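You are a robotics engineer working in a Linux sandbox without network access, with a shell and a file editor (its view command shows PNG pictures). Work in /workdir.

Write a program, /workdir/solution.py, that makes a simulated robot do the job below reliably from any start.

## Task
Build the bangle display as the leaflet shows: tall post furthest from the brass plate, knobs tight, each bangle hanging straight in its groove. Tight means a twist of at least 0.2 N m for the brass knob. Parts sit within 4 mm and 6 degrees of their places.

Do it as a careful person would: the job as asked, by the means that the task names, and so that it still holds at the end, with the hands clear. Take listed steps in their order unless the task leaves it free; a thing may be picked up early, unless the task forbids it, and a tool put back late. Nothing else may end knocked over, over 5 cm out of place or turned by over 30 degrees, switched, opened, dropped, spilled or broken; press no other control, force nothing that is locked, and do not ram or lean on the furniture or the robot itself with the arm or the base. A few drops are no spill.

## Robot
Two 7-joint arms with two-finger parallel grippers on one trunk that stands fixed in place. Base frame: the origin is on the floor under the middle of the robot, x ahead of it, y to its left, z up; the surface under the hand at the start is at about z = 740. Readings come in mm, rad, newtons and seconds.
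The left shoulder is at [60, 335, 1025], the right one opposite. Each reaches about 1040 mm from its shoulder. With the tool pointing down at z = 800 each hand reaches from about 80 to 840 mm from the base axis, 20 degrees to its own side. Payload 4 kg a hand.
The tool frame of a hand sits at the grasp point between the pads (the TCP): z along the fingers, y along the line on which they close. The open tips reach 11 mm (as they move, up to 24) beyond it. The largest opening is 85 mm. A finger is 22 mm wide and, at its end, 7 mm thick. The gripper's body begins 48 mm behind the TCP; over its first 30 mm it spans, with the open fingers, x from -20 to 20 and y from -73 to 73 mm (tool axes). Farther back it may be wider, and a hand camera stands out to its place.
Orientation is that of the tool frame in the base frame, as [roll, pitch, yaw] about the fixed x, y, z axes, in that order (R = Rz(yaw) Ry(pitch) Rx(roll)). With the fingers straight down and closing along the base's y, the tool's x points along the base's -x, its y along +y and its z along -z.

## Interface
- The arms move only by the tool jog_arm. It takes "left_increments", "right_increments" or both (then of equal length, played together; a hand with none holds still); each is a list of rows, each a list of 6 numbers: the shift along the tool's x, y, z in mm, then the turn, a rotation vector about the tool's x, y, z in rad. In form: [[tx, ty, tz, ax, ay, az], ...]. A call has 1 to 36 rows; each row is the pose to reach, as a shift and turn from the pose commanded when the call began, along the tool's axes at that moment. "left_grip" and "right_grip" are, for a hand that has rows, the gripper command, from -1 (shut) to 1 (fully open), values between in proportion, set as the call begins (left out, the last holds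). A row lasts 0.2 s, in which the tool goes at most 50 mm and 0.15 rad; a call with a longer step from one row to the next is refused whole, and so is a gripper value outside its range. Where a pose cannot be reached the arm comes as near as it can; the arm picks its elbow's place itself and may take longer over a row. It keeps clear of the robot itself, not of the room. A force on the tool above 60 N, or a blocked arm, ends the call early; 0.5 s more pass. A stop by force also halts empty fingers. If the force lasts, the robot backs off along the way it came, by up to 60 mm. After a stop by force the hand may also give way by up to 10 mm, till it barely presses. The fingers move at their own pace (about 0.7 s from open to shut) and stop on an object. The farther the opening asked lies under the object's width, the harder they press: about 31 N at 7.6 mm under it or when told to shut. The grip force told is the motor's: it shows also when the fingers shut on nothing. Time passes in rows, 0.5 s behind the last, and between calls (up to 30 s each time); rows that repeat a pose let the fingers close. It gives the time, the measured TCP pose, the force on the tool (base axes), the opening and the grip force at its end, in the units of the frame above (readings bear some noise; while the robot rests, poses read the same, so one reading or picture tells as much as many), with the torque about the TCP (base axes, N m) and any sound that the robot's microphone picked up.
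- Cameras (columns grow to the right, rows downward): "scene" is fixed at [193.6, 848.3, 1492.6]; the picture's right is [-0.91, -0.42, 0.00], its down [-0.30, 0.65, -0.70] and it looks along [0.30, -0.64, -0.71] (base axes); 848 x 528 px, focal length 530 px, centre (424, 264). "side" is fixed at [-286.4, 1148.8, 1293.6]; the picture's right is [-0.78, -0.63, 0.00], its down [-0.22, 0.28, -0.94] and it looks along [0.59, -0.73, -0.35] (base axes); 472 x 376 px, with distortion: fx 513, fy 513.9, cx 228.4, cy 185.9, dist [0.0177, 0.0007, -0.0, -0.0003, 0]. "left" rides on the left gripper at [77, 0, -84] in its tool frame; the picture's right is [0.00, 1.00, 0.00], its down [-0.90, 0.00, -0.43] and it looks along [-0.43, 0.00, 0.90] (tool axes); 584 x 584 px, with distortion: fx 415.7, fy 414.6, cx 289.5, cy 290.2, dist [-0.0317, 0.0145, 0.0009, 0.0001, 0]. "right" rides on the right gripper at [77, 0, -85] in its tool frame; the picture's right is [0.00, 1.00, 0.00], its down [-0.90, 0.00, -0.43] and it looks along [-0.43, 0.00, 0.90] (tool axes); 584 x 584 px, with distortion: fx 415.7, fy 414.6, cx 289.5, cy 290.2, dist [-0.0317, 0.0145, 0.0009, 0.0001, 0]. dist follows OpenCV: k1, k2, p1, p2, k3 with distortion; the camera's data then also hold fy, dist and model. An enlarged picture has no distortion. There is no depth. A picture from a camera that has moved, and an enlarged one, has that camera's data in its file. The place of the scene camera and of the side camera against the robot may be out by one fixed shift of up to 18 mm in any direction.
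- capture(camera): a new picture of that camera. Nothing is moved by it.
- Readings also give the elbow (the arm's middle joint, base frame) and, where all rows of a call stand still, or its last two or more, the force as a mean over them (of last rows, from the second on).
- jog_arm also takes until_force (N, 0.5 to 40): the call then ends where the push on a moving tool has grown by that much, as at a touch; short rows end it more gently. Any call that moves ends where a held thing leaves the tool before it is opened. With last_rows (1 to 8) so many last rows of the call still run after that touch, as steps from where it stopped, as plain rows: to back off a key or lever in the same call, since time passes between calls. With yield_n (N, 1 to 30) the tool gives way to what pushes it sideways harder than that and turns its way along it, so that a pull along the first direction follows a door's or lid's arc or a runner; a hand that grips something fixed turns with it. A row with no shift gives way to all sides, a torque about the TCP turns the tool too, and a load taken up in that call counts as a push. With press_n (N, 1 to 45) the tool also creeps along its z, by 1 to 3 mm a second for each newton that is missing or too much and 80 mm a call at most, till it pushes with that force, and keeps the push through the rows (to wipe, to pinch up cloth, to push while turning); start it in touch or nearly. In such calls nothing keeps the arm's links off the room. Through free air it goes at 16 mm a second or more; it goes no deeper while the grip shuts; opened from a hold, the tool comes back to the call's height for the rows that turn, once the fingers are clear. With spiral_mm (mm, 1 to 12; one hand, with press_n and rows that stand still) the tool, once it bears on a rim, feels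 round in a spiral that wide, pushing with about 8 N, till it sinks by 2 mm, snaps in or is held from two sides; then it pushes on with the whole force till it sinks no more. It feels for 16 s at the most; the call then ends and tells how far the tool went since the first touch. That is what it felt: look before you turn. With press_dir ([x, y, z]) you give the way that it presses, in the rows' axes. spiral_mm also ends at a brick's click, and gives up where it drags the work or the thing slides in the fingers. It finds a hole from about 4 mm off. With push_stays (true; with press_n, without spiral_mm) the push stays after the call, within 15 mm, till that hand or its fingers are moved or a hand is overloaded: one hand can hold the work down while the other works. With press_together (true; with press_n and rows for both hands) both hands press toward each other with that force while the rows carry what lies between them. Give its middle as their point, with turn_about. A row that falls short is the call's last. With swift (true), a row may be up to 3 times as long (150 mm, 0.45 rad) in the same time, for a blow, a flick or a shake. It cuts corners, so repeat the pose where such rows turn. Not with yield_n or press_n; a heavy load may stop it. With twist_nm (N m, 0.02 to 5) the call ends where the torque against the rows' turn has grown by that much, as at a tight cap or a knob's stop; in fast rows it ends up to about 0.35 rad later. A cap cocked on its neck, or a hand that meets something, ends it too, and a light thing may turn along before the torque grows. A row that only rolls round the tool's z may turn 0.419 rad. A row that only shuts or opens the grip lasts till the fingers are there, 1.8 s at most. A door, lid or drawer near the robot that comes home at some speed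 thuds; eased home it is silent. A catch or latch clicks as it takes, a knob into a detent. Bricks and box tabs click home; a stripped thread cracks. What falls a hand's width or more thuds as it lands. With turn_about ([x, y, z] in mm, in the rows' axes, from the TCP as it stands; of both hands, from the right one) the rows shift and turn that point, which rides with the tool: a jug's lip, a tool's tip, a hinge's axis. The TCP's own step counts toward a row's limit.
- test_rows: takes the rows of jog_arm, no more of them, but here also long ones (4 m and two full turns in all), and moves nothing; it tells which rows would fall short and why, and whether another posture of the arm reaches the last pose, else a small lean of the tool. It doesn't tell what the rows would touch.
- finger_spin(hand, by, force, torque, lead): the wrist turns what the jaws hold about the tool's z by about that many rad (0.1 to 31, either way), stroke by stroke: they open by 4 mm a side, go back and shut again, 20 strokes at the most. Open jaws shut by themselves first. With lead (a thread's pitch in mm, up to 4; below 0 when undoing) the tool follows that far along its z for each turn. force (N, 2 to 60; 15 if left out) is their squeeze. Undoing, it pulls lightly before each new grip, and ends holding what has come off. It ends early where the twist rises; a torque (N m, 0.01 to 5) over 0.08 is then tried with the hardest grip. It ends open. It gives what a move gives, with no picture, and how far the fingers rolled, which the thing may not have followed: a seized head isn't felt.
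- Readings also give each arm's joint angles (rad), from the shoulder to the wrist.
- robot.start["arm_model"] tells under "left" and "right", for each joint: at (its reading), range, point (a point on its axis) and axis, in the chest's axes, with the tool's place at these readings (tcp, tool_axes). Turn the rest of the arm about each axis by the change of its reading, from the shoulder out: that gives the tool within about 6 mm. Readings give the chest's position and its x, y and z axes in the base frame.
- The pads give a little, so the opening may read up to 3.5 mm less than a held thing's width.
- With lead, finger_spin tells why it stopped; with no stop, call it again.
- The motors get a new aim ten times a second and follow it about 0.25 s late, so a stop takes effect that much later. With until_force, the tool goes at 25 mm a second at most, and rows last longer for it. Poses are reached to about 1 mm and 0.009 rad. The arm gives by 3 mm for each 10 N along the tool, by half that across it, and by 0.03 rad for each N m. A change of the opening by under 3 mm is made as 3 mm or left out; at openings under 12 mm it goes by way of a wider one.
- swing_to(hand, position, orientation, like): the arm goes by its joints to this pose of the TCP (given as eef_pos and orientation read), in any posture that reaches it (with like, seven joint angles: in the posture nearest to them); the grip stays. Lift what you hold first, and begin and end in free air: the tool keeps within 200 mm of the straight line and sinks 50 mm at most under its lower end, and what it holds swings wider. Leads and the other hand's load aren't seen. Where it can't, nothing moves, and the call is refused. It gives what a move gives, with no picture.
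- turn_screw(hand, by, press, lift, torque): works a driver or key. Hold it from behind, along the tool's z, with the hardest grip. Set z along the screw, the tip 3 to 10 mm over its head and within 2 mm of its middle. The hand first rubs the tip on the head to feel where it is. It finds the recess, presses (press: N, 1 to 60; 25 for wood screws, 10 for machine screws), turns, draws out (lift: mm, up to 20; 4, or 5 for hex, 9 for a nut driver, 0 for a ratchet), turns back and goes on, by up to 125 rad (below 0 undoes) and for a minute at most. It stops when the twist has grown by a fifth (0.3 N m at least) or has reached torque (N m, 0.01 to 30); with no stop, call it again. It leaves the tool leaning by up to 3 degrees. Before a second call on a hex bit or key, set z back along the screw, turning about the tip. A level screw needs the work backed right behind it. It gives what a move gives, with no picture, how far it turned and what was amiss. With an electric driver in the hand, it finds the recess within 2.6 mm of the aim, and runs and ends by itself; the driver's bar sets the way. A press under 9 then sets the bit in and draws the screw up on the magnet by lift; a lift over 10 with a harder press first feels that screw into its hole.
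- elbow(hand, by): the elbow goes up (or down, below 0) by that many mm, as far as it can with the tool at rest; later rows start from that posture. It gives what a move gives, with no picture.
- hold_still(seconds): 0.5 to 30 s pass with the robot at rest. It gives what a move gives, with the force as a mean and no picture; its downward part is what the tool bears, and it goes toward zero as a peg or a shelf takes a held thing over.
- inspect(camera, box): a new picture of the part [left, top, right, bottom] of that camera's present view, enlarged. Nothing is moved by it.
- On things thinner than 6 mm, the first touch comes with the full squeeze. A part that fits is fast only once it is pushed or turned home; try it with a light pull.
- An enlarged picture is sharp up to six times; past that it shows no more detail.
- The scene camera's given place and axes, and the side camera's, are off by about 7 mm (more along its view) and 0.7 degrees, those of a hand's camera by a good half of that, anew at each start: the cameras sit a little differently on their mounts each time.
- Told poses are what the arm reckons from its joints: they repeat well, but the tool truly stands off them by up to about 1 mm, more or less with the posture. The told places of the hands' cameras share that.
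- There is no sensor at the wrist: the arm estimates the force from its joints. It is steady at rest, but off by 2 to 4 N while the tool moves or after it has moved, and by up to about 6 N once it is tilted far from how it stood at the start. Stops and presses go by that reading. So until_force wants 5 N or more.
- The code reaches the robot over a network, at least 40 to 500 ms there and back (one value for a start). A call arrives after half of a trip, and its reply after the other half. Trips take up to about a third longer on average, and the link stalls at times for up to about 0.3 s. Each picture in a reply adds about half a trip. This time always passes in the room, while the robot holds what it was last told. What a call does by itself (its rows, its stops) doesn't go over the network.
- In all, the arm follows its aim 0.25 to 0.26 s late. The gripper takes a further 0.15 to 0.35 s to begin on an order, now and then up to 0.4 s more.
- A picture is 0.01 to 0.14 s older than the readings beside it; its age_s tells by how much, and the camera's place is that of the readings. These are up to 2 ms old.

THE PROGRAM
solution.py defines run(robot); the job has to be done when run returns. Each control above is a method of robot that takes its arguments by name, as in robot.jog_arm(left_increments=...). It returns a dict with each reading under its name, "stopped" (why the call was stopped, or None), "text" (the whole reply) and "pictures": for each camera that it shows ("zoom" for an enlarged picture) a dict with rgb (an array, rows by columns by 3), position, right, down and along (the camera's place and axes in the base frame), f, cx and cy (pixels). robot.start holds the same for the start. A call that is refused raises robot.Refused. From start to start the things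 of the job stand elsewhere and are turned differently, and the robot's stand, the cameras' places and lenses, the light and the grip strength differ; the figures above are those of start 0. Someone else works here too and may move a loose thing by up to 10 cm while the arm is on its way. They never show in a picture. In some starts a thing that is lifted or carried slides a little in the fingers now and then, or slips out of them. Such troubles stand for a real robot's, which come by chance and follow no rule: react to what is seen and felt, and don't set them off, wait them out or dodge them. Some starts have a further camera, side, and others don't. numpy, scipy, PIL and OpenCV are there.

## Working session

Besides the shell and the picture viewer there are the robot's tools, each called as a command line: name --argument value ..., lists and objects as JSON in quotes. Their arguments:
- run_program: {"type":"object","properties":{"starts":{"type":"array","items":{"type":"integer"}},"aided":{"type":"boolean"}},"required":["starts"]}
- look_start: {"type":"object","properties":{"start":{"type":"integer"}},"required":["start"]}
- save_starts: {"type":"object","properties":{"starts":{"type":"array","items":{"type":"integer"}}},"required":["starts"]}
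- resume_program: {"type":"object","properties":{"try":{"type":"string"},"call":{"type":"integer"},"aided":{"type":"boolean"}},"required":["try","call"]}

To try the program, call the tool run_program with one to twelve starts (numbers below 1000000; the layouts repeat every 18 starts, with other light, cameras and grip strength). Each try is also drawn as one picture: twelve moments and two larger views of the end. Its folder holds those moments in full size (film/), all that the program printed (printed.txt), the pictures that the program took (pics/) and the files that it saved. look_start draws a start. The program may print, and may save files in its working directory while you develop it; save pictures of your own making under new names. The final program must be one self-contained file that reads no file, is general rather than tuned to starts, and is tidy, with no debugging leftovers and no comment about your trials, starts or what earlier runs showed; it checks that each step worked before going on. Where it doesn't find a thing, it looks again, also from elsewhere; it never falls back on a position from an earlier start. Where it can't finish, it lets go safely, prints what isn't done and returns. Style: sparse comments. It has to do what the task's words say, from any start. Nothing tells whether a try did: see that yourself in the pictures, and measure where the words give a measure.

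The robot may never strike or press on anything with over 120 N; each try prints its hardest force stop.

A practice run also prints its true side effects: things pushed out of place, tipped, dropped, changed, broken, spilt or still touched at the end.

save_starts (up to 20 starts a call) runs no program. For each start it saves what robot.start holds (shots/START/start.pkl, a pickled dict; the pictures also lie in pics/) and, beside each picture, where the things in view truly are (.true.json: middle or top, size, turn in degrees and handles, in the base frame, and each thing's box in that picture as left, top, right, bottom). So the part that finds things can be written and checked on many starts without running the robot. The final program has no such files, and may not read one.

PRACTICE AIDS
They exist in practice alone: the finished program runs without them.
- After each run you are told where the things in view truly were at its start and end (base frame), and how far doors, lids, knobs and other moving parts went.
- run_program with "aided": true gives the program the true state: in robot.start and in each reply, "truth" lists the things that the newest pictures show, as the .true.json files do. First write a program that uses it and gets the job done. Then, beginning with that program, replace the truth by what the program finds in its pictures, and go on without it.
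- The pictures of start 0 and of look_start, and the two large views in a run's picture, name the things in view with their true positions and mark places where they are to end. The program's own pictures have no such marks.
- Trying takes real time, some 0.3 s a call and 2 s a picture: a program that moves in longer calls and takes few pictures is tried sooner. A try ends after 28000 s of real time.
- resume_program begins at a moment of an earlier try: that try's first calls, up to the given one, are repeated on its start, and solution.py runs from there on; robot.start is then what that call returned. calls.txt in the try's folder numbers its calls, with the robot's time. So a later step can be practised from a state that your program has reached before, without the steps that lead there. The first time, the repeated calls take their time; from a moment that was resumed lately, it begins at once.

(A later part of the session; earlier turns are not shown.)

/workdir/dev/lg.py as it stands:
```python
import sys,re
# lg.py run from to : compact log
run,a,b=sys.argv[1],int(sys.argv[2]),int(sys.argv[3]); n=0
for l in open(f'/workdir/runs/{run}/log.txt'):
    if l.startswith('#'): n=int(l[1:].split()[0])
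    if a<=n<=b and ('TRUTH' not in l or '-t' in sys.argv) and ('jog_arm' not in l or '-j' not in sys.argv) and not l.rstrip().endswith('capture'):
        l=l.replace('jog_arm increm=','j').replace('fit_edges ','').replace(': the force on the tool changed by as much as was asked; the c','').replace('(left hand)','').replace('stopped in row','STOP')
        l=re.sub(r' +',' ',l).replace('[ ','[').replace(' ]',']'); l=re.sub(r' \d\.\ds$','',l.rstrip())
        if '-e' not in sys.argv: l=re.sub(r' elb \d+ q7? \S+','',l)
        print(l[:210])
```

run_program --starts '[94,95,96,97,98,99,100,101,102,103,104,105]' --aided true

```text
start 94: the program ran to its end; ended at 456 s after 205 calls; force stops 0; side effects: none; picture: runs/020_start94/film.png
truly, at the start (base frame, mm): display plinth middle [470.0, 173.0, 755.0], turned -83.0 degrees; short post middle [330.0, 357.0, 828.0], turned -89.0 degrees; velvet bar middle [402.0, 509.0, 764.0], turned 1.0 degrees; green chunky bangle middle [389.0, -180.0, 786.0], turned -99.0 degrees; green chunky bangle middle [487.0, -227.0, 786.0], turned -99.0 degrees; blue chunky bangle middle [502.0, -132.0, 786.0], turned -99.0 degrees; blue chunky bangle middle [403.0, -87.0, 786.0], turned -99.0 degrees; purple chunky bangle middle [380.0, -243.0, 786.0], turned -99.0 degrees; purple chunky bangle middle [497.0, -165.0, 786.0], turned -99.0 degrees; tall post middle [480.0, 360.0, 873.0], turned -89.0 degrees; velvet bar middle [381.0, 443.0, 764.0], turned 2.0 degrees; red chunky bangle middle [398.0, -118.0, 786.0], turned -99.0 degrees; red chunky bangle middle [483.0, -259.0, 786.0], turned -99.0 degrees; orange chunky bangle middle [492.0, -197.0, 786.0], turned -99.0 degrees; orange chunky bangle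 middle [384.0, -212.0, 786.0], turned -99.0 degrees; yellow chunky bangle middle [506.0, -101.0, 786.0], turned -99.0 degrees
truly, at the end (base frame, mm): display plinth middle [470.0, 173.0, 755.0], turned -83.0 degrees; short post middle [422.0, 167.0, 827.0], turned -83.0 degrees; velvet bar middle [402.0, 509.0, 764.0], turned 1.0 degrees; green chunky bangle middle [389.0, -180.0, 786.0], turned -99.0 degrees; green chunky bangle middle [487.0, -227.0, 786.0], turned -99.0 degrees; blue chunky bangle middle [502.0, -132.0, 786.0], turned -99.0 degrees; blue chunky bangle middle [403.0, -87.0, 786.0], turned -99.0 degrees; purple chunky bangle middle [380.0, -243.0, 786.0], turned -99.0 degrees; purple chunky bangle middle [497.0, -165.0, 786.0], turned -99.0 degrees; tall post middle [517.0, 179.0, 872.0], turned 97.0 degrees; velvet bar middle [381.0, 443.0, 764.0], turned 2.0 degrees; red chunky bangle middle [398.0, -118.0, 786.0], turned -99.0 degrees; red chunky bangle middle [483.0, -259.0, 786.0], turned -99.0 degrees; orange chunky bangle middle [492.0, -197.0, 786.0], turned -99.0 degrees; orange chunky bangle middle [384.0, -212.0, 786.0], turned -99.0 degrees; yellow chunky bangle middle [506.0, -101.0, 786.0], turned -99.0 degrees
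#23 the short post: induced drop
#131 the tall post: induced drop
#205 The display is built.

start 95: the program ran to its end; ended at 414 s after 171 calls; force stops 0; side effects: none; picture: runs/020_start95/film.png
truly, at the start (base frame, mm): display plinth middle [477.0, 149.0, 755.0], turned -101.0 degrees; short post middle [314.0, 382.0, 828.0], turned -98.0 degrees; velvet bar middle [379.0, 569.0, 762.0], turned -30.0 degrees; green chunky bangle middle [399.0, -133.0, 786.0], turned -90.0 degrees; green chunky bangle middle [503.0, -165.0, 786.0], turned -90.0 degrees; blue chunky bangle middle [504.0, -69.0, 786.0], turned -90.0 degrees; blue chunky bangle middle [400.0, -38.0, 786.0], turned -90.0 degrees; purple chunky bangle middle [399.0, -197.0, 786.0], turned -90.0 degrees; purple chunky bangle middle [504.0, -102.0, 786.0], turned -90.0 degrees; tall post middle [463.0, 362.0, 873.0], turned -98.0 degrees; velvet bar middle [395.0, 425.0, 764.0], turned 173.0 degrees; red chunky bangle middle [400.0, -70.0, 786.0], turned -90.0 degrees; red chunky bangle middle [503.0, -197.0, 786.0], turned -90.0 degrees; orange chunky bangle middle [503.0, -134.0, 786.0], turned -90.0 degrees; orange chunky bangle middle [399.0, -165.0, 786.0], turned -90.0 degrees; yellow chunky bangle middle [504.0, -37.0, 786.0], turned -90.0 degrees
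truly, at the end (base frame, mm): display plinth middle [477.0, 149.0, 755.0], turned -101.0 degrees; short post middle [429.0, 158.0, 827.0], turned -100.0 degrees; velvet bar middle [380.0, 569.0, 762.0], turned -30.0 degrees; green chunky bangle middle [399.0, -133.0, 786.0], turned -90.0 degrees; green chunky bangle middle [503.0, -165.0, 786.0], turned -90.0 degrees; blue chunky bangle middle [504.0, -69.0, 786.0], turned -90.0 degrees; blue chunky bangle middle [400.0, -38.0, 786.0], turned -90.0 degrees; purple chunky bangle middle [399.0, -197.0, 786.0], turned -90.0 degrees; purple chunky bangle middle [504.0, -102.0, 786.0], turned -90.0 degrees; tall post middle [524.0, 140.0, 872.0], turned -101.0 degrees; velvet bar middle [395.0, 425.0, 764.0], turned 173.0 degrees; red chunky bangle middle [400.0, -70.0, 786.0], turned -90.0 degrees; red chunky bangle middle [503.0, -197.0, 786.0], turned -90.0 degrees; orange chunky bangle middle [503.0, -134.0, 786.0], turned -90.0 degrees; orange chunky bangle middle [399.0, -165.0, 786.0], turned -90.0 degrees; yellow chunky bangle middle [504.0, -37.0, 786.0], turned -90.0 degrees
#47 finding the parts: a post is not in sight
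#69 the short post: induced drop
#128 the tall post: induced drop
#171 The display is built.

start 96: the program ran to its end; ended at 279 s after 137 calls; force stops 0; side effects: none; picture: runs/020_start96/film.png
truly, at the start (base frame, mm): display plinth middle [620.0, 161.0, 755.0], turned -106.0 degrees; short post middle [521.0, 373.0, 828.0], turned -77.0 degrees; velvet bar middle [560.0, 536.0, 764.0], turned 13.0 degrees; green chunky bangle middle [533.0, -134.0, 786.0], turned -92.0 degrees; green chunky bangle middle [636.0, -169.0, 786.0], turned -92.0 degrees; blue chunky bangle middle [639.0, -73.0, 786.0], turned -92.0 degrees; blue chunky bangle middle [536.0, -39.0, 786.0], turned -92.0 degrees; purple chunky bangle middle [531.0, -198.0, 786.0], turned -92.0 degrees; purple chunky bangle middle [638.0, -106.0, 786.0], turned -92.0 degrees; tall post middle [667.0, 407.0, 873.0], turned -77.0 degrees; velvet bar middle [577.0, 463.0, 764.0], turned 13.0 degrees; red chunky bangle middle [535.0, -71.0, 786.0], turned -92.0 degrees; red chunky bangle middle [635.0, -201.0, 786.0], turned -92.0 degrees; orange chunky bangle middle [637.0, -138.0, 786.0], turned -92.0 degrees; orange chunky bangle middle [532.0, -166.0, 786.0], turned -92.0 degrees; yellow chunky bangle middle [640.0, -41.0, 786.0], turned -92.0 degrees
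truly, at the end (base frame, mm): display plinth middle [620.0, 160.0, 755.0], turned -106.0 degrees; short post middle [574.0, 174.0, 827.0], turned -106.0 degrees; velvet bar middle [560.0, 536.0, 764.0], turned 13.0 degrees; green chunky bangle middle [533.0, -134.0, 786.0], turned -92.0 degrees; green chunky bangle middle [636.0, -169.0, 786.0], turned -92.0 degrees; blue chunky bangle middle [639.0, -73.0, 786.0], turned -92.0 degrees; blue chunky bangle middle [536.0, -39.0, 786.0], turned -92.0 degrees; purple chunky bangle middle [531.0, -198.0, 786.0], turned -92.0 degrees; purple chunky bangle middle [638.0, -106.0, 786.0], turned -92.0 degrees; tall post middle [666.0, 148.0, 872.0], turned 74.0 degrees; velvet bar middle [577.0, 463.0, 764.0], turned 13.0 degrees; red chunky bangle middle [535.0, -71.0, 786.0], turned -92.0 degrees; red chunky bangle middle [635.0, -201.0, 786.0], turned -92.0 degrees; orange chunky bangle middle [637.0, -138.0, 786.0], turned -92.0 degrees; orange chunky bangle middle [532.0, -166.0, 786.0], turned -92.0 degrees; yellow chunky bangle middle [640.0, -41.0, 786.0], turned -92.0 degrees
#23 the short post: induced drop
#67 the tall post: induced drop
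#137 The display is built.

start 97: the program ran to its end; ended at 297 s after 126 calls; force stops 0; side effects: none; picture: runs/020_start97/film.png
truly, at the start (base frame, mm): display plinth middle [491.0, 145.0, 755.0], turned -107.0 degrees; short post middle [356.0, 395.0, 828.0], turned -89.0 degrees; velvet bar middle [484.0, 593.0, 761.0], turned 172.0 degrees; green chunky bangle middle [389.0, -148.0, 786.0], turned -91.0 degrees; green chunky bangle middle [492.0, -182.0, 786.0], turned -91.0 degrees; blue chunky bangle middle [494.0, -86.0, 786.0], turned -91.0 degrees; blue chunky bangle middle [391.0, -54.0, 786.0], turned -91.0 degrees; purple chunky bangle middle [388.0, -212.0, 786.0], turned -91.0 degrees; purple chunky bangle middle [493.0, -119.0, 786.0], turned -91.0 degrees; tall post middle [506.0, 398.0, 873.0], turned -89.0 degrees; velvet bar middle [429.0, 471.0, 764.0], turned 1.0 degrees; red chunky bangle middle [390.0, -86.0, 786.0], turned -91.0 degrees; red chunky bangle middle [492.0, -214.0, 786.0], turned -91.0 degrees; orange chunky bangle middle [493.0, -151.0, 786.0], turned -91.0 degrees; orange chunky bangle middle [388.0, -180.0, 786.0], turned -91.0 degrees; yellow chunky bangle middle [495.0, -54.0, 786.0], turned -91.0 degrees
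truly, at the end (base frame, mm): display plinth middle [486.0, 143.0, 755.0], turned -107.0 degrees; short post middle [440.0, 157.0, 827.0], turned -107.0 degrees; velvet bar middle [484.0, 593.0, 761.0], turned 172.0 degrees; green chunky bangle middle [389.0, -148.0, 786.0], turned -91.0 degrees; green chunky bangle middle [492.0, -182.0, 786.0], turned -91.0 degrees; blue chunky bangle middle [494.0, -86.0, 786.0], turned -91.0 degrees; blue chunky bangle middle [391.0, -54.0, 786.0], turned -91.0 degrees; purple chunky bangle middle [388.0, -212.0, 786.0], turned -91.0 degrees; purple chunky bangle middle [493.0, -119.0, 786.0], turned -91.0 degrees; tall post middle [532.0, 130.0, 872.0], turned 72.0 degrees; velvet bar middle [429.0, 471.0, 764.0], turned 1.0 degrees; red chunky bangle middle [390.0, -86.0, 786.0], turned -91.0 degrees; red chunky bangle middle [492.0, -214.0, 786.0], turned -91.0 degrees; orange chunky bangle middle [493.0, -151.0, 786.0], turned -91.0 degrees; orange chunky bangle middle [388.0, -180.0, 786.0], turned -91.0 degrees; yellow chunky bangle middle [495.0, -54.0, 786.0], turned -91.0 degrees
#30 the short post: induced drop
#83 the tall post: induced drop
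#126 The display is built.

start 98: the program ran to its end; ended at 199 s after 108 calls; force stops 0; side effects: none; picture: runs/020_start98/film.png
truly, at the start (base frame, mm): display plinth middle [591.0, 103.0, 755.0], turned -95.0 degrees; short post middle [420.0, 308.0, 828.0], turned -95.0 degrees; velvet bar middle [507.0, 452.0, 764.0], turned -5.0 degrees; green chunky bangle middle [423.0, -246.0, 786.0], turned -78.0 degrees; green chunky bangle middle [531.0, -255.0, 786.0], turned -78.0 degrees; blue chunky bangle middle [511.0, -161.0, 786.0], turned -78.0 degrees; blue chunky bangle middle [403.0, -153.0, 786.0], turned -78.0 degrees; purple chunky bangle middle [436.0, -308.0, 786.0], turned -78.0 degrees; purple chunky bangle middle [518.0, -194.0, 786.0], turned -78.0 degrees; tall post middle [570.0, 296.0, 873.0], turned -95.0 degrees; velvet bar middle [501.0, 377.0, 764.0], turned -5.0 degrees; red chunky bangle middle [409.0, -184.0, 786.0], turned -78.0 degrees; red chunky bangle middle [538.0, -286.0, 786.0], turned -78.0 degrees; orange chunky bangle middle [525.0, -225.0, 786.0], turned -78.0 degrees; orange chunky bangle middle [429.0, -277.0, 786.0], turned -78.0 degrees; yellow chunky bangle middle [504.0, -130.0, 786.0], turned -78.0 degrees
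truly, at the end (base frame, mm): display plinth middle [591.0, 103.0, 755.0], turned -95.0 degrees; short post middle [544.0, 108.0, 827.0], turned -95.0 degrees; velvet bar middle [507.0, 452.0, 764.0], turned -5.0 degrees; green chunky bangle middle [423.0, -246.0, 786.0], turned -78.0 degrees; green chunky bangle middle [531.0, -255.0, 786.0], turned -78.0 degrees; blue chunky bangle middle [511.0, -161.0, 786.0], turned -78.0 degrees; blue chunky bangle middle [403.0, -153.0, 786.0], turned -78.0 degrees; purple chunky bangle middle [436.0, -308.0, 786.0], turned -78.0 degrees; purple chunky bangle middle [518.0, -194.0, 786.0], turned -78.0 degrees; tall post middle [639.0, 99.0, 872.0], turned -95.0 degrees; velvet bar middle [501.0, 377.0, 764.0], turned -5.0 degrees; red chunky bangle middle [409.0, -184.0, 786.0], turned -78.0 degrees; red chunky bangle middle [538.0, -286.0, 786.0], turned -78.0 degrees; orange chunky bangle middle [525.0, -225.0, 786.0], turned -78.0 degrees; orange chunky bangle middle [429.0, -277.0, 786.0], turned -78.0 degrees; yellow chunky bangle middle [504.0, -130.0, 786.0], turned -78.0 degrees
#23 the short post: induced drop
#70 the tall post: induced drop
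#108 The display is built.

start 99: the program ran to its end; ended at 293 s after 143 calls; force stops 0; side effects: none; picture: runs/020_start99/film.png
truly, at the start (base frame, mm): display plinth middle [488.0, 207.0, 755.0], turned -104.0 degrees; short post middle [414.0, 399.0, 828.0], turned -86.0 degrees; velvet bar middle [478.0, 554.0, 764.0], turned 4.0 degrees; green chunky bangle middle [410.0, -127.0, 786.0], turned -92.0 degrees; green chunky bangle middle [513.0, -161.0, 786.0], turned -92.0 degrees; blue chunky bangle middle [516.0, -66.0, 786.0], turned -92.0 degrees; blue chunky bangle middle [413.0, -32.0, 786.0], turned -92.0 degrees; purple chunky bangle middle [409.0, -191.0, 786.0], turned -92.0 degrees; purple chunky bangle middle [515.0, -99.0, 786.0], turned -92.0 degrees; tall post middle [564.0, 409.0, 873.0], turned -86.0 degrees; velvet bar middle [484.0, 479.0, 764.0], turned 4.0 degrees; red chunky bangle middle [412.0, -64.0, 786.0], turned -92.0 degrees; red chunky bangle middle [513.0, -193.0, 786.0], turned -92.0 degrees; orange chunky bangle middle [514.0, -131.0, 786.0], turned -92.0 degrees; orange chunky bangle middle [409.0, -159.0, 786.0], turned -92.0 degrees; yellow chunky bangle middle [517.0, -34.0, 786.0], turned -92.0 degrees
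truly, at the end (base frame, mm): display plinth middle [488.0, 207.0, 755.0], turned -104.0 degrees; short post middle [442.0, 219.0, 827.0], turned 166.0 degrees; velvet bar middle [478.0, 553.0, 764.0], turned 3.0 degrees; green chunky bangle middle [410.0, -127.0, 786.0], turned -92.0 degrees; green chunky bangle middle [513.0, -161.0, 786.0], turned -92.0 degrees; blue chunky bangle middle [516.0, -66.0, 786.0], turned -92.0 degrees; blue chunky bangle middle [413.0, -32.0, 786.0], turned -92.0 degrees; purple chunky bangle middle [409.0, -191.0, 786.0], turned -92.0 degrees; purple chunky bangle middle [515.0, -99.0, 786.0], turned -92.0 degrees; tall post middle [534.0, 195.0, 872.0], turned 166.0 degrees; velvet bar middle [484.0, 479.0, 764.0], turned 4.0 degrees; red chunky bangle middle [412.0, -64.0, 786.0], turned -92.0 degrees; red chunky bangle middle [513.0, -193.0, 786.0], turned -92.0 degrees; orange chunky bangle middle [514.0, -131.0, 786.0], turned -92.0 degrees; orange chunky bangle middle [409.0, -159.0, 786.0], turned -92.0 degrees; yellow chunky bangle middle [517.0, -34.0, 786.0], turned -92.0 degrees
#24 the short post: induced drop
#98 the tall post: induced drop
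#143 The display is built.

start 100: the program ran to its end; ended at 231 s after 110 calls; force stops 0; side effects: none; picture: runs/020_start100/film.png
truly, at the start (base frame, mm): display plinth middle [550.0, 178.0, 755.0], turned -109.0 degrees; short post middle [434.0, 403.0, 828.0], turned -84.0 degrees; velvet bar middle [494.0, 560.0, 764.0], turned 6.0 degrees; green chunky bangle middle [434.0, -139.0, 786.0], turned -88.0 degrees; green chunky bangle middle [539.0, -168.0, 786.0], turned -88.0 degrees; blue chunky bangle middle [537.0, -72.0, 786.0], turned -88.0 degrees; blue chunky bangle middle [432.0, -44.0, 786.0], turned -88.0 degrees; purple chunky bangle middle [436.0, -203.0, 786.0], turned -88.0 degrees; purple chunky bangle middle [537.0, -105.0, 786.0], turned -88.0 degrees; tall post middle [584.0, 418.0, 873.0], turned -84.0 degrees; velvet bar middle [502.0, 485.0, 764.0], turned 6.0 degrees; red chunky bangle middle [433.0, -76.0, 786.0], turned -88.0 degrees; red chunky bangle middle [540.0, -200.0, 786.0], turned -88.0 degrees; orange chunky bangle middle [538.0, -137.0, 786.0], turned -88.0 degrees; orange chunky bangle middle [435.0, -171.0, 786.0], turned -88.0 degrees; yellow chunky bangle middle [536.0, -40.0, 786.0], turned -88.0 degrees
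truly, at the end (base frame, mm): display plinth middle [550.0, 178.0, 755.0], turned -109.0 degrees; short post middle [504.0, 193.0, 827.0], turned -109.0 degrees; velvet bar middle [494.0, 560.0, 764.0], turned 6.0 degrees; green chunky bangle middle [434.0, -139.0, 786.0], turned -88.0 degrees; green chunky bangle middle [539.0, -168.0, 786.0], turned -88.0 degrees; blue chunky bangle middle [537.0, -72.0, 786.0], turned -88.0 degrees; blue chunky bangle middle [432.0, -44.0, 786.0], turned -88.0 degrees; purple chunky bangle middle [436.0, -203.0, 786.0], turned -88.0 degrees; purple chunky bangle middle [537.0, -105.0, 786.0], turned -88.0 degrees; tall post middle [595.0, 162.0, 872.0], turned -109.0 degrees; velvet bar middle [502.0, 485.0, 764.0], turned 6.0 degrees; red chunky bangle middle [433.0, -76.0, 786.0], turned -88.0 degrees; red chunky bangle middle [540.0, -200.0, 786.0], turned -88.0 degrees; orange chunky bangle middle [538.0, -137.0, 786.0], turned -88.0 degrees; orange chunky bangle middle [435.0, -171.0, 786.0], turned -88.0 degrees; yellow chunky bangle middle [536.0, -40.0, 786.0], turned -88.0 degrees
#24 the short post: induced drop
#69 the tall post: induced drop
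#110 The display is built.

start 101: the program ran to its end; ended at 194 s after 116 calls; force stops 0; side effects: none; picture: runs/020_start101/film.png
truly, at the start (base frame, mm): display plinth middle [525.0, 197.0, 755.0], turned -83.0 degrees; short post middle [432.0, 409.0, 828.0], turned -96.0 degrees; velvet bar middle [523.0, 551.0, 764.0], turned -6.0 degrees; green chunky bangle middle [438.0, -130.0, 786.0], turned -88.0 degrees; green chunky bangle middle [544.0, -158.0, 786.0], turned -88.0 degrees; blue chunky bangle middle [540.0, -62.0, 786.0], turned -88.0 degrees; blue chunky bangle middle [435.0, -36.0, 786.0], turned -88.0 degrees; purple chunky bangle middle [441.0, -194.0, 786.0], turned -88.0 degrees; purple chunky bangle middle [541.0, -95.0, 786.0], turned -88.0 degrees; tall post middle [582.0, 393.0, 873.0], turned -96.0 degrees; velvet bar middle [371.0, 388.0, 764.0], turned -99.0 degrees; red chunky bangle middle [436.0, -68.0, 786.0], turned -88.0 degrees; red chunky bangle middle [545.0, -190.0, 786.0], turned -88.0 degrees; orange chunky bangle middle [542.0, -127.0, 786.0], turned -88.0 degrees; orange chunky bangle middle [440.0, -162.0, 786.0], turned -88.0 degrees; yellow chunky bangle middle [538.0, -30.0, 786.0], turned -88.0 degrees
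truly, at the end (base frame, mm): display plinth middle [525.0, 197.0, 755.0], turned -83.0 degrees; short post middle [477.0, 191.0, 827.0], turned -83.0 degrees; velvet bar middle [523.0, 550.0, 764.0], turned -6.0 degrees; green chunky bangle middle [438.0, -130.0, 786.0], turned -88.0 degrees; green chunky bangle middle [544.0, -158.0, 786.0], turned -88.0 degrees; blue chunky bangle middle [540.0, -62.0, 786.0], turned -88.0 degrees; blue chunky bangle middle [435.0, -36.0, 786.0], turned -88.0 degrees; purple chunky bangle middle [441.0, -194.0, 786.0], turned -88.0 degrees; purple chunky bangle middle [541.0, -95.0, 786.0], turned -88.0 degrees; tall post middle [573.0, 203.0, 872.0], turned -83.0 degrees; velvet bar middle [371.0, 388.0, 764.0], turned -99.0 degrees; red chunky bangle middle [436.0, -68.0, 786.0], turned -88.0 degrees; red chunky bangle middle [545.0, -190.0, 786.0], turned -88.0 degrees; orange chunky bangle middle [542.0, -127.0, 786.0], turned -88.0 degrees; orange chunky bangle middle [440.0, -162.0, 786.0], turned -88.0 degrees; yellow chunky bangle middle [538.0, -30.0, 786.0], turned -88.0 degrees
#24 the short post: induced drop
#74 the tall post: induced drop
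#116 The display is built.

start 102: the program ran to its end; ended at 296 s after 145 calls; force stops 0; side effects: none; picture: runs/020_start102/film.png
truly, at the start (base frame, mm): display plinth middle [536.0, 114.0, 755.0], turned -102.0 degrees; short post middle [465.0, 347.0, 828.0], turned -94.0 degrees; velvet bar middle [551.0, 491.0, 764.0], turned -4.0 degrees; green chunky bangle middle [470.0, -191.0, 786.0], turned -84.0 degrees; green chunky bangle middle [577.0, -212.0, 786.0], turned -84.0 degrees; blue chunky bangle middle [567.0, -116.0, 786.0], turned -84.0 degrees; blue chunky bangle middle [461.0, -97.0, 786.0], turned -84.0 degrees; purple chunky bangle middle [477.0, -255.0, 786.0], turned -84.0 degrees; purple chunky bangle middle [571.0, -150.0, 786.0], turned -84.0 degrees; tall post middle [615.0, 336.0, 873.0], turned -94.0 degrees; velvet bar middle [505.0, 429.0, 764.0], turned -10.0 degrees; red chunky bangle middle [464.0, -129.0, 786.0], turned -84.0 degrees; red chunky bangle middle [581.0, -244.0, 786.0], turned -84.0 degrees; orange chunky bangle middle [574.0, -181.0, 786.0], turned -84.0 degrees; orange chunky bangle middle [474.0, -223.0, 786.0], turned -84.0 degrees; yellow chunky bangle middle [564.0, -85.0, 786.0], turned -84.0 degrees
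truly, at the end (base frame, mm): display plinth middle [536.0, 114.0, 755.0], turned -102.0 degrees; short post middle [489.0, 124.0, 827.0], turned -101.0 degrees; velvet bar middle [551.0, 491.0, 764.0], turned -4.0 degrees; green chunky bangle middle [470.0, -191.0, 786.0], turned -84.0 degrees; green chunky bangle middle [577.0, -212.0, 786.0], turned -84.0 degrees; blue chunky bangle middle [567.0, -116.0, 786.0], turned -84.0 degrees; blue chunky bangle middle [461.0, -97.0, 786.0], turned -84.0 degrees; purple chunky bangle middle [477.0, -255.0, 786.0], turned -84.0 degrees; purple chunky bangle middle [571.0, -150.0, 786.0], turned -84.0 degrees; tall post middle [583.0, 104.0, 872.0], turned -11.0 degrees; velvet bar middle [505.0, 429.0, 764.0], turned -10.0 degrees; red chunky bangle middle [464.0, -129.0, 786.0], turned -84.0 degrees; red chunky bangle middle [581.0, -244.0, 786.0], turned -84.0 degrees; orange chunky bangle middle [574.0, -181.0, 786.0], turned -84.0 degrees; orange chunky bangle middle [474.0, -223.0, 786.0], turned -84.0 degrees; yellow chunky bangle middle [564.0, -85.0, 786.0], turned -84.0 degrees
#25 the short post: induced drop
#74 the tall post: induced drop
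#145 The display is built.

start 103: the program ran to its end; ended at 563 s after 290 calls; force stops 0; side effects: none; picture: runs/020_start103/film.png
truly, at the start (base frame, mm): display plinth middle [469.0, 145.0, 755.0], turned -60.0 degrees; short post middle [379.0, 400.0, 828.0], turned -95.0 degrees; velvet bar middle [405.0, 566.0, 764.0], turned -178.0 degrees; green chunky bangle middle [402.0, -153.0, 786.0], turned -86.0 degrees; green chunky bangle middle [508.0, -177.0, 786.0], turned -86.0 degrees; blue chunky bangle middle [501.0, -81.0, 786.0], turned -86.0 degrees; blue chunky bangle middle [395.0, -59.0, 786.0], turned -86.0 degrees; purple chunky bangle middle [407.0, -217.0, 786.0], turned -86.0 degrees; purple chunky bangle middle [503.0, -114.0, 786.0], turned -86.0 degrees; tall post middle [529.0, 387.0, 873.0], turned -95.0 degrees; velvet bar middle [460.0, 468.0, 764.0], turned -5.0 degrees; red chunky bangle middle [397.0, -90.0, 786.0], turned -86.0 degrees; red chunky bangle middle [511.0, -209.0, 786.0], turned -86.0 degrees; orange chunky bangle middle [506.0, -146.0, 786.0], turned -86.0 degrees; orange chunky bangle middle [404.0, -185.0, 786.0], turned -86.0 degrees; yellow chunky bangle middle [498.0, -49.0, 786.0], turned -86.0 degrees
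truly, at the end (base frame, mm): display plinth middle [469.0, 145.0, 755.0], turned -60.0 degrees; short post middle [427.0, 121.0, 827.0], turned 120.0 degrees; velvet bar middle [405.0, 567.0, 764.0], turned -178.0 degrees; green chunky bangle middle [402.0, -153.0, 786.0], turned -86.0 degrees; green chunky bangle middle [508.0, -177.0, 786.0], turned -86.0 degrees; blue chunky bangle middle [501.0, -81.0, 786.0], turned -86.0 degrees; blue chunky bangle middle [395.0, -59.0, 786.0], turned -86.0 degrees; purple chunky bangle middle [407.0, -217.0, 786.0], turned -86.0 degrees; purple chunky bangle middle [503.0, -114.0, 786.0], turned -86.0 degrees; tall post middle [510.0, 169.0, 872.0], turned -60.0 degrees; velvet bar middle [460.0, 469.0, 764.0], turned -5.0 degrees; red chunky bangle middle [397.0, -90.0, 786.0], turned -86.0 degrees; red chunky bangle middle [511.0, -209.0, 786.0], turned -86.0 degrees; orange chunky bangle middle [506.0, -146.0, 786.0], turned -86.0 degrees; orange chunky bangle middle [404.0, -185.0, 786.0], turned -86.0 degrees; yellow chunky bangle middle [498.0, -49.0, 786.0], turned -86.0 degrees
#25 the short post: induced drop
#51 the short post: the fingers met something at the short post
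#80 the tall post: induced drop
#139 the short post: the fingers met something at the short post
#178 the short post: the fingers met something at the short post
#200 the short post: the fingers met something at the short post
#224 the short post: the fingers met something at the short post
#290 The display is built.

start 104: the program ran to its end; ended at 417 s after 200 calls; force stops 7, the hardest at 85 N; side effects: display short post on the floor; picture: runs/020_start104/film.png
truly, at the start (base frame, mm): display plinth middle [500.0, 175.0, 755.0], turned -66.0 degrees; short post middle [343.0, 405.0, 828.0], turned -89.0 degrees; velvet bar middle [416.0, 555.0, 764.0], turned 1.0 degrees; green chunky bangle middle [427.0, -133.0, 786.0], turned -98.0 degrees; green chunky bangle middle [526.0, -180.0, 786.0], turned -98.0 degrees; blue chunky bangle middle [539.0, -85.0, 786.0], turned -98.0 degrees; blue chunky bangle middle [441.0, -40.0, 786.0], turned -98.0 degrees; purple chunky bangle middle [418.0, -197.0, 786.0], turned -98.0 degrees; purple chunky bangle middle [535.0, -118.0, 786.0], turned -98.0 degrees; tall post middle [493.0, 406.0, 873.0], turned -89.0 degrees; velvet bar middle [417.0, 480.0, 764.0], turned 1.0 degrees; red chunky bangle middle [436.0, -71.0, 786.0], turned -98.0 degrees; red chunky bangle middle [521.0, -211.0, 786.0], turned -98.0 degrees; orange chunky bangle middle [530.0, -150.0, 786.0], turned -98.0 degrees; orange chunky bangle middle [423.0, -165.0, 786.0], turned -98.0 degrees; yellow chunky bangle middle [544.0, -53.0, 786.0], turned -98.0 degrees
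truly, at the end (base frame, mm): display plinth middle [500.0, 175.0, 755.0], turned -66.0 degrees; short post middle [360.0, 375.0, 10.0], turned -40.0 degrees; velvet bar middle [416.0, 555.0, 764.0], turned 1.0 degrees; green chunky bangle middle [427.0, -133.0, 786.0], turned -98.0 degrees; green chunky bangle middle [526.0, -180.0, 786.0], turned -98.0 degrees; blue chunky bangle middle [539.0, -85.0, 786.0], turned -98.0 degrees; blue chunky bangle middle [441.0, -40.0, 786.0], turned -98.0 degrees; purple chunky bangle middle [418.0, -197.0, 786.0], turned -98.0 degrees; purple chunky bangle middle [535.0, -118.0, 786.0], turned -98.0 degrees; tall post middle [601.0, -13.0, 750.0], turned 84.0 degrees; velvet bar middle [417.0, 480.0, 764.0], turned 1.0 degrees; red chunky bangle middle [436.0, -71.0, 786.0], turned -98.0 degrees; red chunky bangle middle [521.0, -211.0, 786.0], turned -98.0 degrees; orange chunky bangle middle [530.0, -150.0, 786.0], turned -98.0 degrees; orange chunky bangle middle [423.0, -165.0, 786.0], turned -98.0 degrees; yellow chunky bangle middle [544.0, -53.0, 786.0], turned -98.0 degrees
#24 the short post: induced drop
#148 the short post: no short post is in sight
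#190 the short post: the arm was stopped: stopped in row 11 (left hand): the force on the tool passed its limit at 65 N (the readings are from after the st
#191 the short post: the arm was stopped: stopped in row 14 (left hand): the force on the tool passed its limit at 83 N (the readings are from after the st
#192 the short post: the arm was stopped: stopped in row 15 (left hand): the force on the tool passed its limit at 78 N (the readings are from after the st
#193 the short post: the arm was stopped: stopped in row 3 (left hand): the force on the tool passed its limit at 68 N (the readings are from after the sto
#194 the short post: the arm was stopped: stopped in row 3 (left hand): the force on the tool passed its limit at 85 N (the readings are from after the sto
#195 the short post: the arm was stopped: stopped in row 3 (left hand): the force on the tool passed its limit at 68 N (the readings are from after the sto
#196 the arm was stopped: stopped in row 15 (left hand): the force on the tool passed its limit at 73 N (the readings are from after the stop); the command
#200 Not done: the short post, the tall post

start 105: the program ran to its end; ended at 198 s after 114 calls; force stops 0; side effects: none; picture: runs/020_start105/film.png
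truly, at the start (base frame, mm): display plinth middle [516.0, 181.0, 755.0], turned -67.0 degrees; short post middle [367.0, 403.0, 828.0], turned -95.0 degrees; velvet bar middle [430.0, 558.0, 764.0], turned 165.0 degrees; green chunky bangle middle [448.0, -127.0, 786.0], turned -93.0 degrees; green chunky bangle middle [550.0, -164.0, 786.0], turned -93.0 degrees; blue chunky bangle middle [555.0, -68.0, 786.0], turned -93.0 degrees; blue chunky bangle middle [453.0, -32.0, 786.0], turned -93.0 degrees; purple chunky bangle middle [445.0, -191.0, 786.0], turned -93.0 degrees; purple chunky bangle middle [554.0, -102.0, 786.0], turned -93.0 degrees; tall post middle [517.0, 391.0, 873.0], turned -95.0 degrees; velvet bar middle [448.0, 471.0, 764.0], turned -5.0 degrees; red chunky bangle middle [452.0, -64.0, 786.0], turned -93.0 degrees; red chunky bangle middle [549.0, -196.0, 786.0], turned -93.0 degrees; orange chunky bangle middle [552.0, -134.0, 786.0], turned -93.0 degrees; orange chunky bangle middle [447.0, -159.0, 786.0], turned -93.0 degrees; yellow chunky bangle middle [557.0, -36.0, 786.0], turned -93.0 degrees
truly, at the end (base frame, mm): display plinth middle [516.0, 181.0, 755.0], turned -67.0 degrees; short post middle [472.0, 162.0, 827.0], turned -67.0 degrees; velvet bar middle [430.0, 558.0, 764.0], turned 165.0 degrees; green chunky bangle middle [448.0, -127.0, 786.0], turned -93.0 degrees; green chunky bangle middle [550.0, -164.0, 786.0], turned -93.0 degrees; blue chunky bangle middle [555.0, -68.0, 786.0], turned -93.0 degrees; blue chunky bangle middle [453.0, -32.0, 786.0], turned -93.0 degrees; purple chunky bangle middle [445.0, -191.0, 786.0], turned -93.0 degrees; purple chunky bangle middle [554.0, -102.0, 786.0], turned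 -93.0 degrees; tall post middle [560.0, 200.0, 872.0], turned -66.0 degrees; velvet bar middle [448.0, 471.0, 764.0], turned -5.0 degrees; red chunky bangle middle [452.0, -64.0, 786.0], turned -93.0 degrees; red chunky bangle middle [549.0, -196.0, 786.0], turned -93.0 degrees; orange chunky bangle middle [552.0, -134.0, 786.0], turned -93.0 degrees; orange chunky bangle middle [447.0, -159.0, 786.0], turned -93.0 degrees; yellow chunky bangle middle [557.0, -36.0, 786.0], turned -93.0 degrees
#23 the short post: induced drop
#72 the tall post: induced drop
#114 The display is built.
```

```bash
cd /workdir/dev; python3 lg.py 020_start104 149 200 -e | grep -v "NOTE\|left\|sticks" | cut -c1-200 | tail -42
```

```text
#171 355.9 j17 -> [379.6 209.2 1054.4] yaw 90 lean 5 off [-0.4 -0.4 0.] F [-0.1 -0.6 -1.3] o 85.2 elb 1445 q 0.9,0.1,0.6,1.8,-0.1,1.3,1.4
 cand short post [493.5 407.7 856.9] z [-0.1 0.2 10.] x [1.6 -9.9 0.2] | 0.28 0.27 0.50 0.39 0.27 0.44 0.37 0.33 0.36 0.30 0.29 0.26
#173 360.8 j7 -> [478.5 369.2 1063.6] yaw 70 lean 5 off [-0.5 0.3 0.1] F [-1.1 2.1 -0.2] o 85.2 elb 1421 q 0.3,0.3,0.7,1.5,-0.3,1.5,2.3
#175 360.8 inspect box=[87, 58, 494, 465]
#176 366.1 j19 -> [533.6 414.2 1063.4] yaw 190 lean 5 off [-0.7 -0.3 -0.1] F [-0.4 0.7 0.1] o 85.2 elb 1389 q 0.5,0.5,1.2,1.4,-0.5,1.4,0.5
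#178 366.1 inspect box=[84, 58, 491, 465]
#179 371.3 j19 -> [467.4 439.3 1063.4] yaw 309 lean 5 off [0.2 -0.3 -0.1] F [0. -0.1 -0.2] o 85.2 elb 1310 q 0.6,0.8,1.8,1.5,-0.7,1.8,-1.2
#180 374.6 elbow by=117.44 -> [467. 439.5 1062.9] yaw 309 lean 5 off [-0.2 -0.1 -0.6] F [-0.9 1.5 -1.] o 85.2 elb 1424 q 0.2,0.3,0.5,1.5,-0.1,1.4,-1.9
#182 374.6 inspect box=[84, 56, 491, 464]
 STUDY short post q 0.68 [494.1 406.2 907.2] z [0. -0. 10.] x [-10. 0.1 0.]
 AIM short post [494.1 406.2 907.2] z [0. -0. 10.] x [-10. 0.1 0.] grip 0 tool [494.2 406. 974.5] [0. 0. -10.]
#183 377.6 j1 grip=-0.15 -> [467.1 439.3 1062.9] yaw 309 lean 5 off [-0.1 -0.3 -0.6] F [-1.3 1.6 -1.] o 36.8 elb 1424 q 0.2,0.3,0.5,1.5,-0.1,1.4,-1.9
#184 382.7 j22 -> [485.6 416.2 1046.9] yaw 157 lean 1 off [-0.3 0.1 -0.7] F [0.5 0.7 -0.1] o 36.8 elb 1428 q -0.2,0.3,0.1,1.5,-0.0,1.3,0.6
#185 385.7 j11 -> [493.8 405.3 1040.6] yaw 89 lean 0 off [-0.4 -0.5 0.1] F [1.2 0.4 -0.9] o 36.8 elb 1423 q -0.3,0.3,-0.1,1.5,0.1,1.3,1.7
#186 386.8 j2 -> [493.9 405.4 1038.6] yaw 89 lean 0 off [-0.3 -0.4 0.1] F [1. 0.5 -0.8] o 36.8 elb 1422 q -0.3,0.3,-0.1,1.5,0.1,1.3,1.7
#187 390.1 j13 until_=7 -> [493.8 406.3 974.1] yaw 89 lean 0 off [-0.4 0.3 -0.4] F [0. 0.7 -1.] o 36.8 elb 1415 q -0.3,0.4,-0.1,1.6,0.1,1.1,1.7
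#188 391.6 j1 grip=-1.0 -> [493.7 406.2 974.4] yaw 89 lean 0 off [-0.5 0.2 -0.1] F [0. 0.7 -0.1] o 14.0 elb 1415 q -0.3,0.4,-0.1,1.6,0.1,1.1,1.7
#189 393.0 j3 -> [494. 405.3 1014.5] yaw 89 lean 0 off [-0.2 -0.7 -0.] F [-1.6 -0.2 -1.6] o 14.0 elb 1421 q -0.3,0.3,-0.2,1.5,0.1,1.3,1.7
#190 396.0 j11 -> [451.8 173.8 994.9] yaw 113 lean 0 off [0. 0. 0.] F [-0.4 1.8 2.5] o 14.0 elb 1424 q 0.2,0.3,-0.2,1.6,0.1,1.2,0.7 STOP 11 : the force on the tool passed its limit at 65 N (the readin
!!!!! the short post: the arm was stopped: STOP 11 : the force on the tool passed its limit at 65 N (the readings are from after the stop); the commanded pose is now the measured one
===== the short post
#191 399.6 j14 -> [441. 241.6 995.2] yaw 180 lean 2 off [0. 0. 0.] F [-0.8 0.6 2.] o 14.0 elb 1434 q 0.2,0.2,0.0,1.8,-0.0,1.1,-0.2 STOP 14 : the force on the tool passed its limit at 83 N (the reading
!!!!! the short post: the arm was stopped: STOP 14 : the force on the tool passed its limit at 83 N (the readings are from after the stop); the commanded pose is now the measured one
===== the short post
#192 403.2 j15 -> [454.5 173.8 995.7] yaw 113 lean 0 off [0. 0. 0.] F [-1.1 1.7 3.5] o 14.0 elb 1423 q 0.2,0.3,-0.2,1.6,0.1,1.2,0.7 STOP 15 : the force on the tool passed its limit at 78 N (the readin
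!!!!! the short post: the arm was stopped: STOP 15 : the force on the tool passed its limit at 78 N (the readings are from after the stop); the commanded pose is now the measured one
===== the short post
#193 404.4 j3 -> [456.3 173.3 995.3] yaw 113 lean 1 off [0. 0. 0.] F [1. 1.6 3.4] o 14.0 elb 1423 q 0.2,0.3,-0.2,1.6,0.1,1.2,0.7 STOP 3 : the force on the tool passed its limit at 68 N (the readings
!!!!! the short post: the arm was stopped: STOP 3 : the force on the tool passed its limit at 68 N (the readings are from after the stop); the commanded pose is now the measured one
===== the short post
#194 405.7 j3 -> [458.2 173.3 995.3] yaw 113 lean 1 off [0. 0. 0.] F [-1.3 0.8 4.4] o 14.0 elb 1423 q 0.2,0.3,-0.2,1.6,0.1,1.2,0.7 STOP 3 : the force on the tool passed its limit at 85 N (the readings
!!!!! the short post: the arm was stopped: STOP 3 : the force on the tool passed its limit at 85 N (the readings are from after the stop); the commanded pose is now the measured one
===== the short post
#195 407.0 j3 -> [459.7 172.7 995.2] yaw 113 lean 1 off [0. 0. 0.] F [0.2 0.6 3.9] o 14.0 elb 1423 q 0.2,0.3,-0.2,1.6,0.1,1.2,0.7 STOP 3 : the force on the tool passed its limit at 68 N (the readings
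!!!!! the short post: the arm was stopped: STOP 3 : the force on the tool passed its limit at 68 N (the readings are from after the stop); the commanded pose is now the measured one
#196 410.9 j15 -> [516.4 79.7 994.1] yaw 180 lean 2 off [0. 0. 0.] F [-0.6 0.2 5.4] o 14.0 elb 1386 q 0.5,0.5,0.0,1.3,0.0,1.3,-0.5 STOP 15 : the force on the tool passed its limit at 73 N (the reading
!!!!! the arm was stopped: STOP 15 : the force on the tool passed its limit at 73 N (the readings are from after the stop); the commanded pose is now the measured one
#197 412.2 j36 until_=6 -> [516.4 80.2 994.2] yaw 180 lean 2 off [0. 0. 0.] F [0.7 0.2 4.5] o 14.0 elb 1388 q 0.5,0.5,0.0,1.3,0.0,1.3,-0.5 STOP 3
#198 414.1 j1 grip=-0.15 -> [516.2 80.6 994.2] yaw 180 lean 2 off [-0.2 0.4 0.] F [-0.1 1.5 -0.3] o 36.0 elb 1388 q 0.5,0.5,0.0,1.3,0.0,1.3,-0.5
#199 415.8 j5 -> [514.4 78.9 1059.9] yaw 180 lean 2 off [-0. -0.6 -0.3] F [1.4 0.1 -1.5] o 36.0 elb 1395 q 0.5,0.5,0.0,1.2,0.0,1.5,-0.5
#200 417.2 j3 -> [514.8 78.3 1139.8] yaw 180 lean 2 off [0.4 -0.6 -0.2] F [0.1 0.5 -1.] o 36.0 elb 1392 q 0.5,0.5,0.0,0.9,0.0,1.7,-0.5
!!!!! Not done: the short post, the tall post
```

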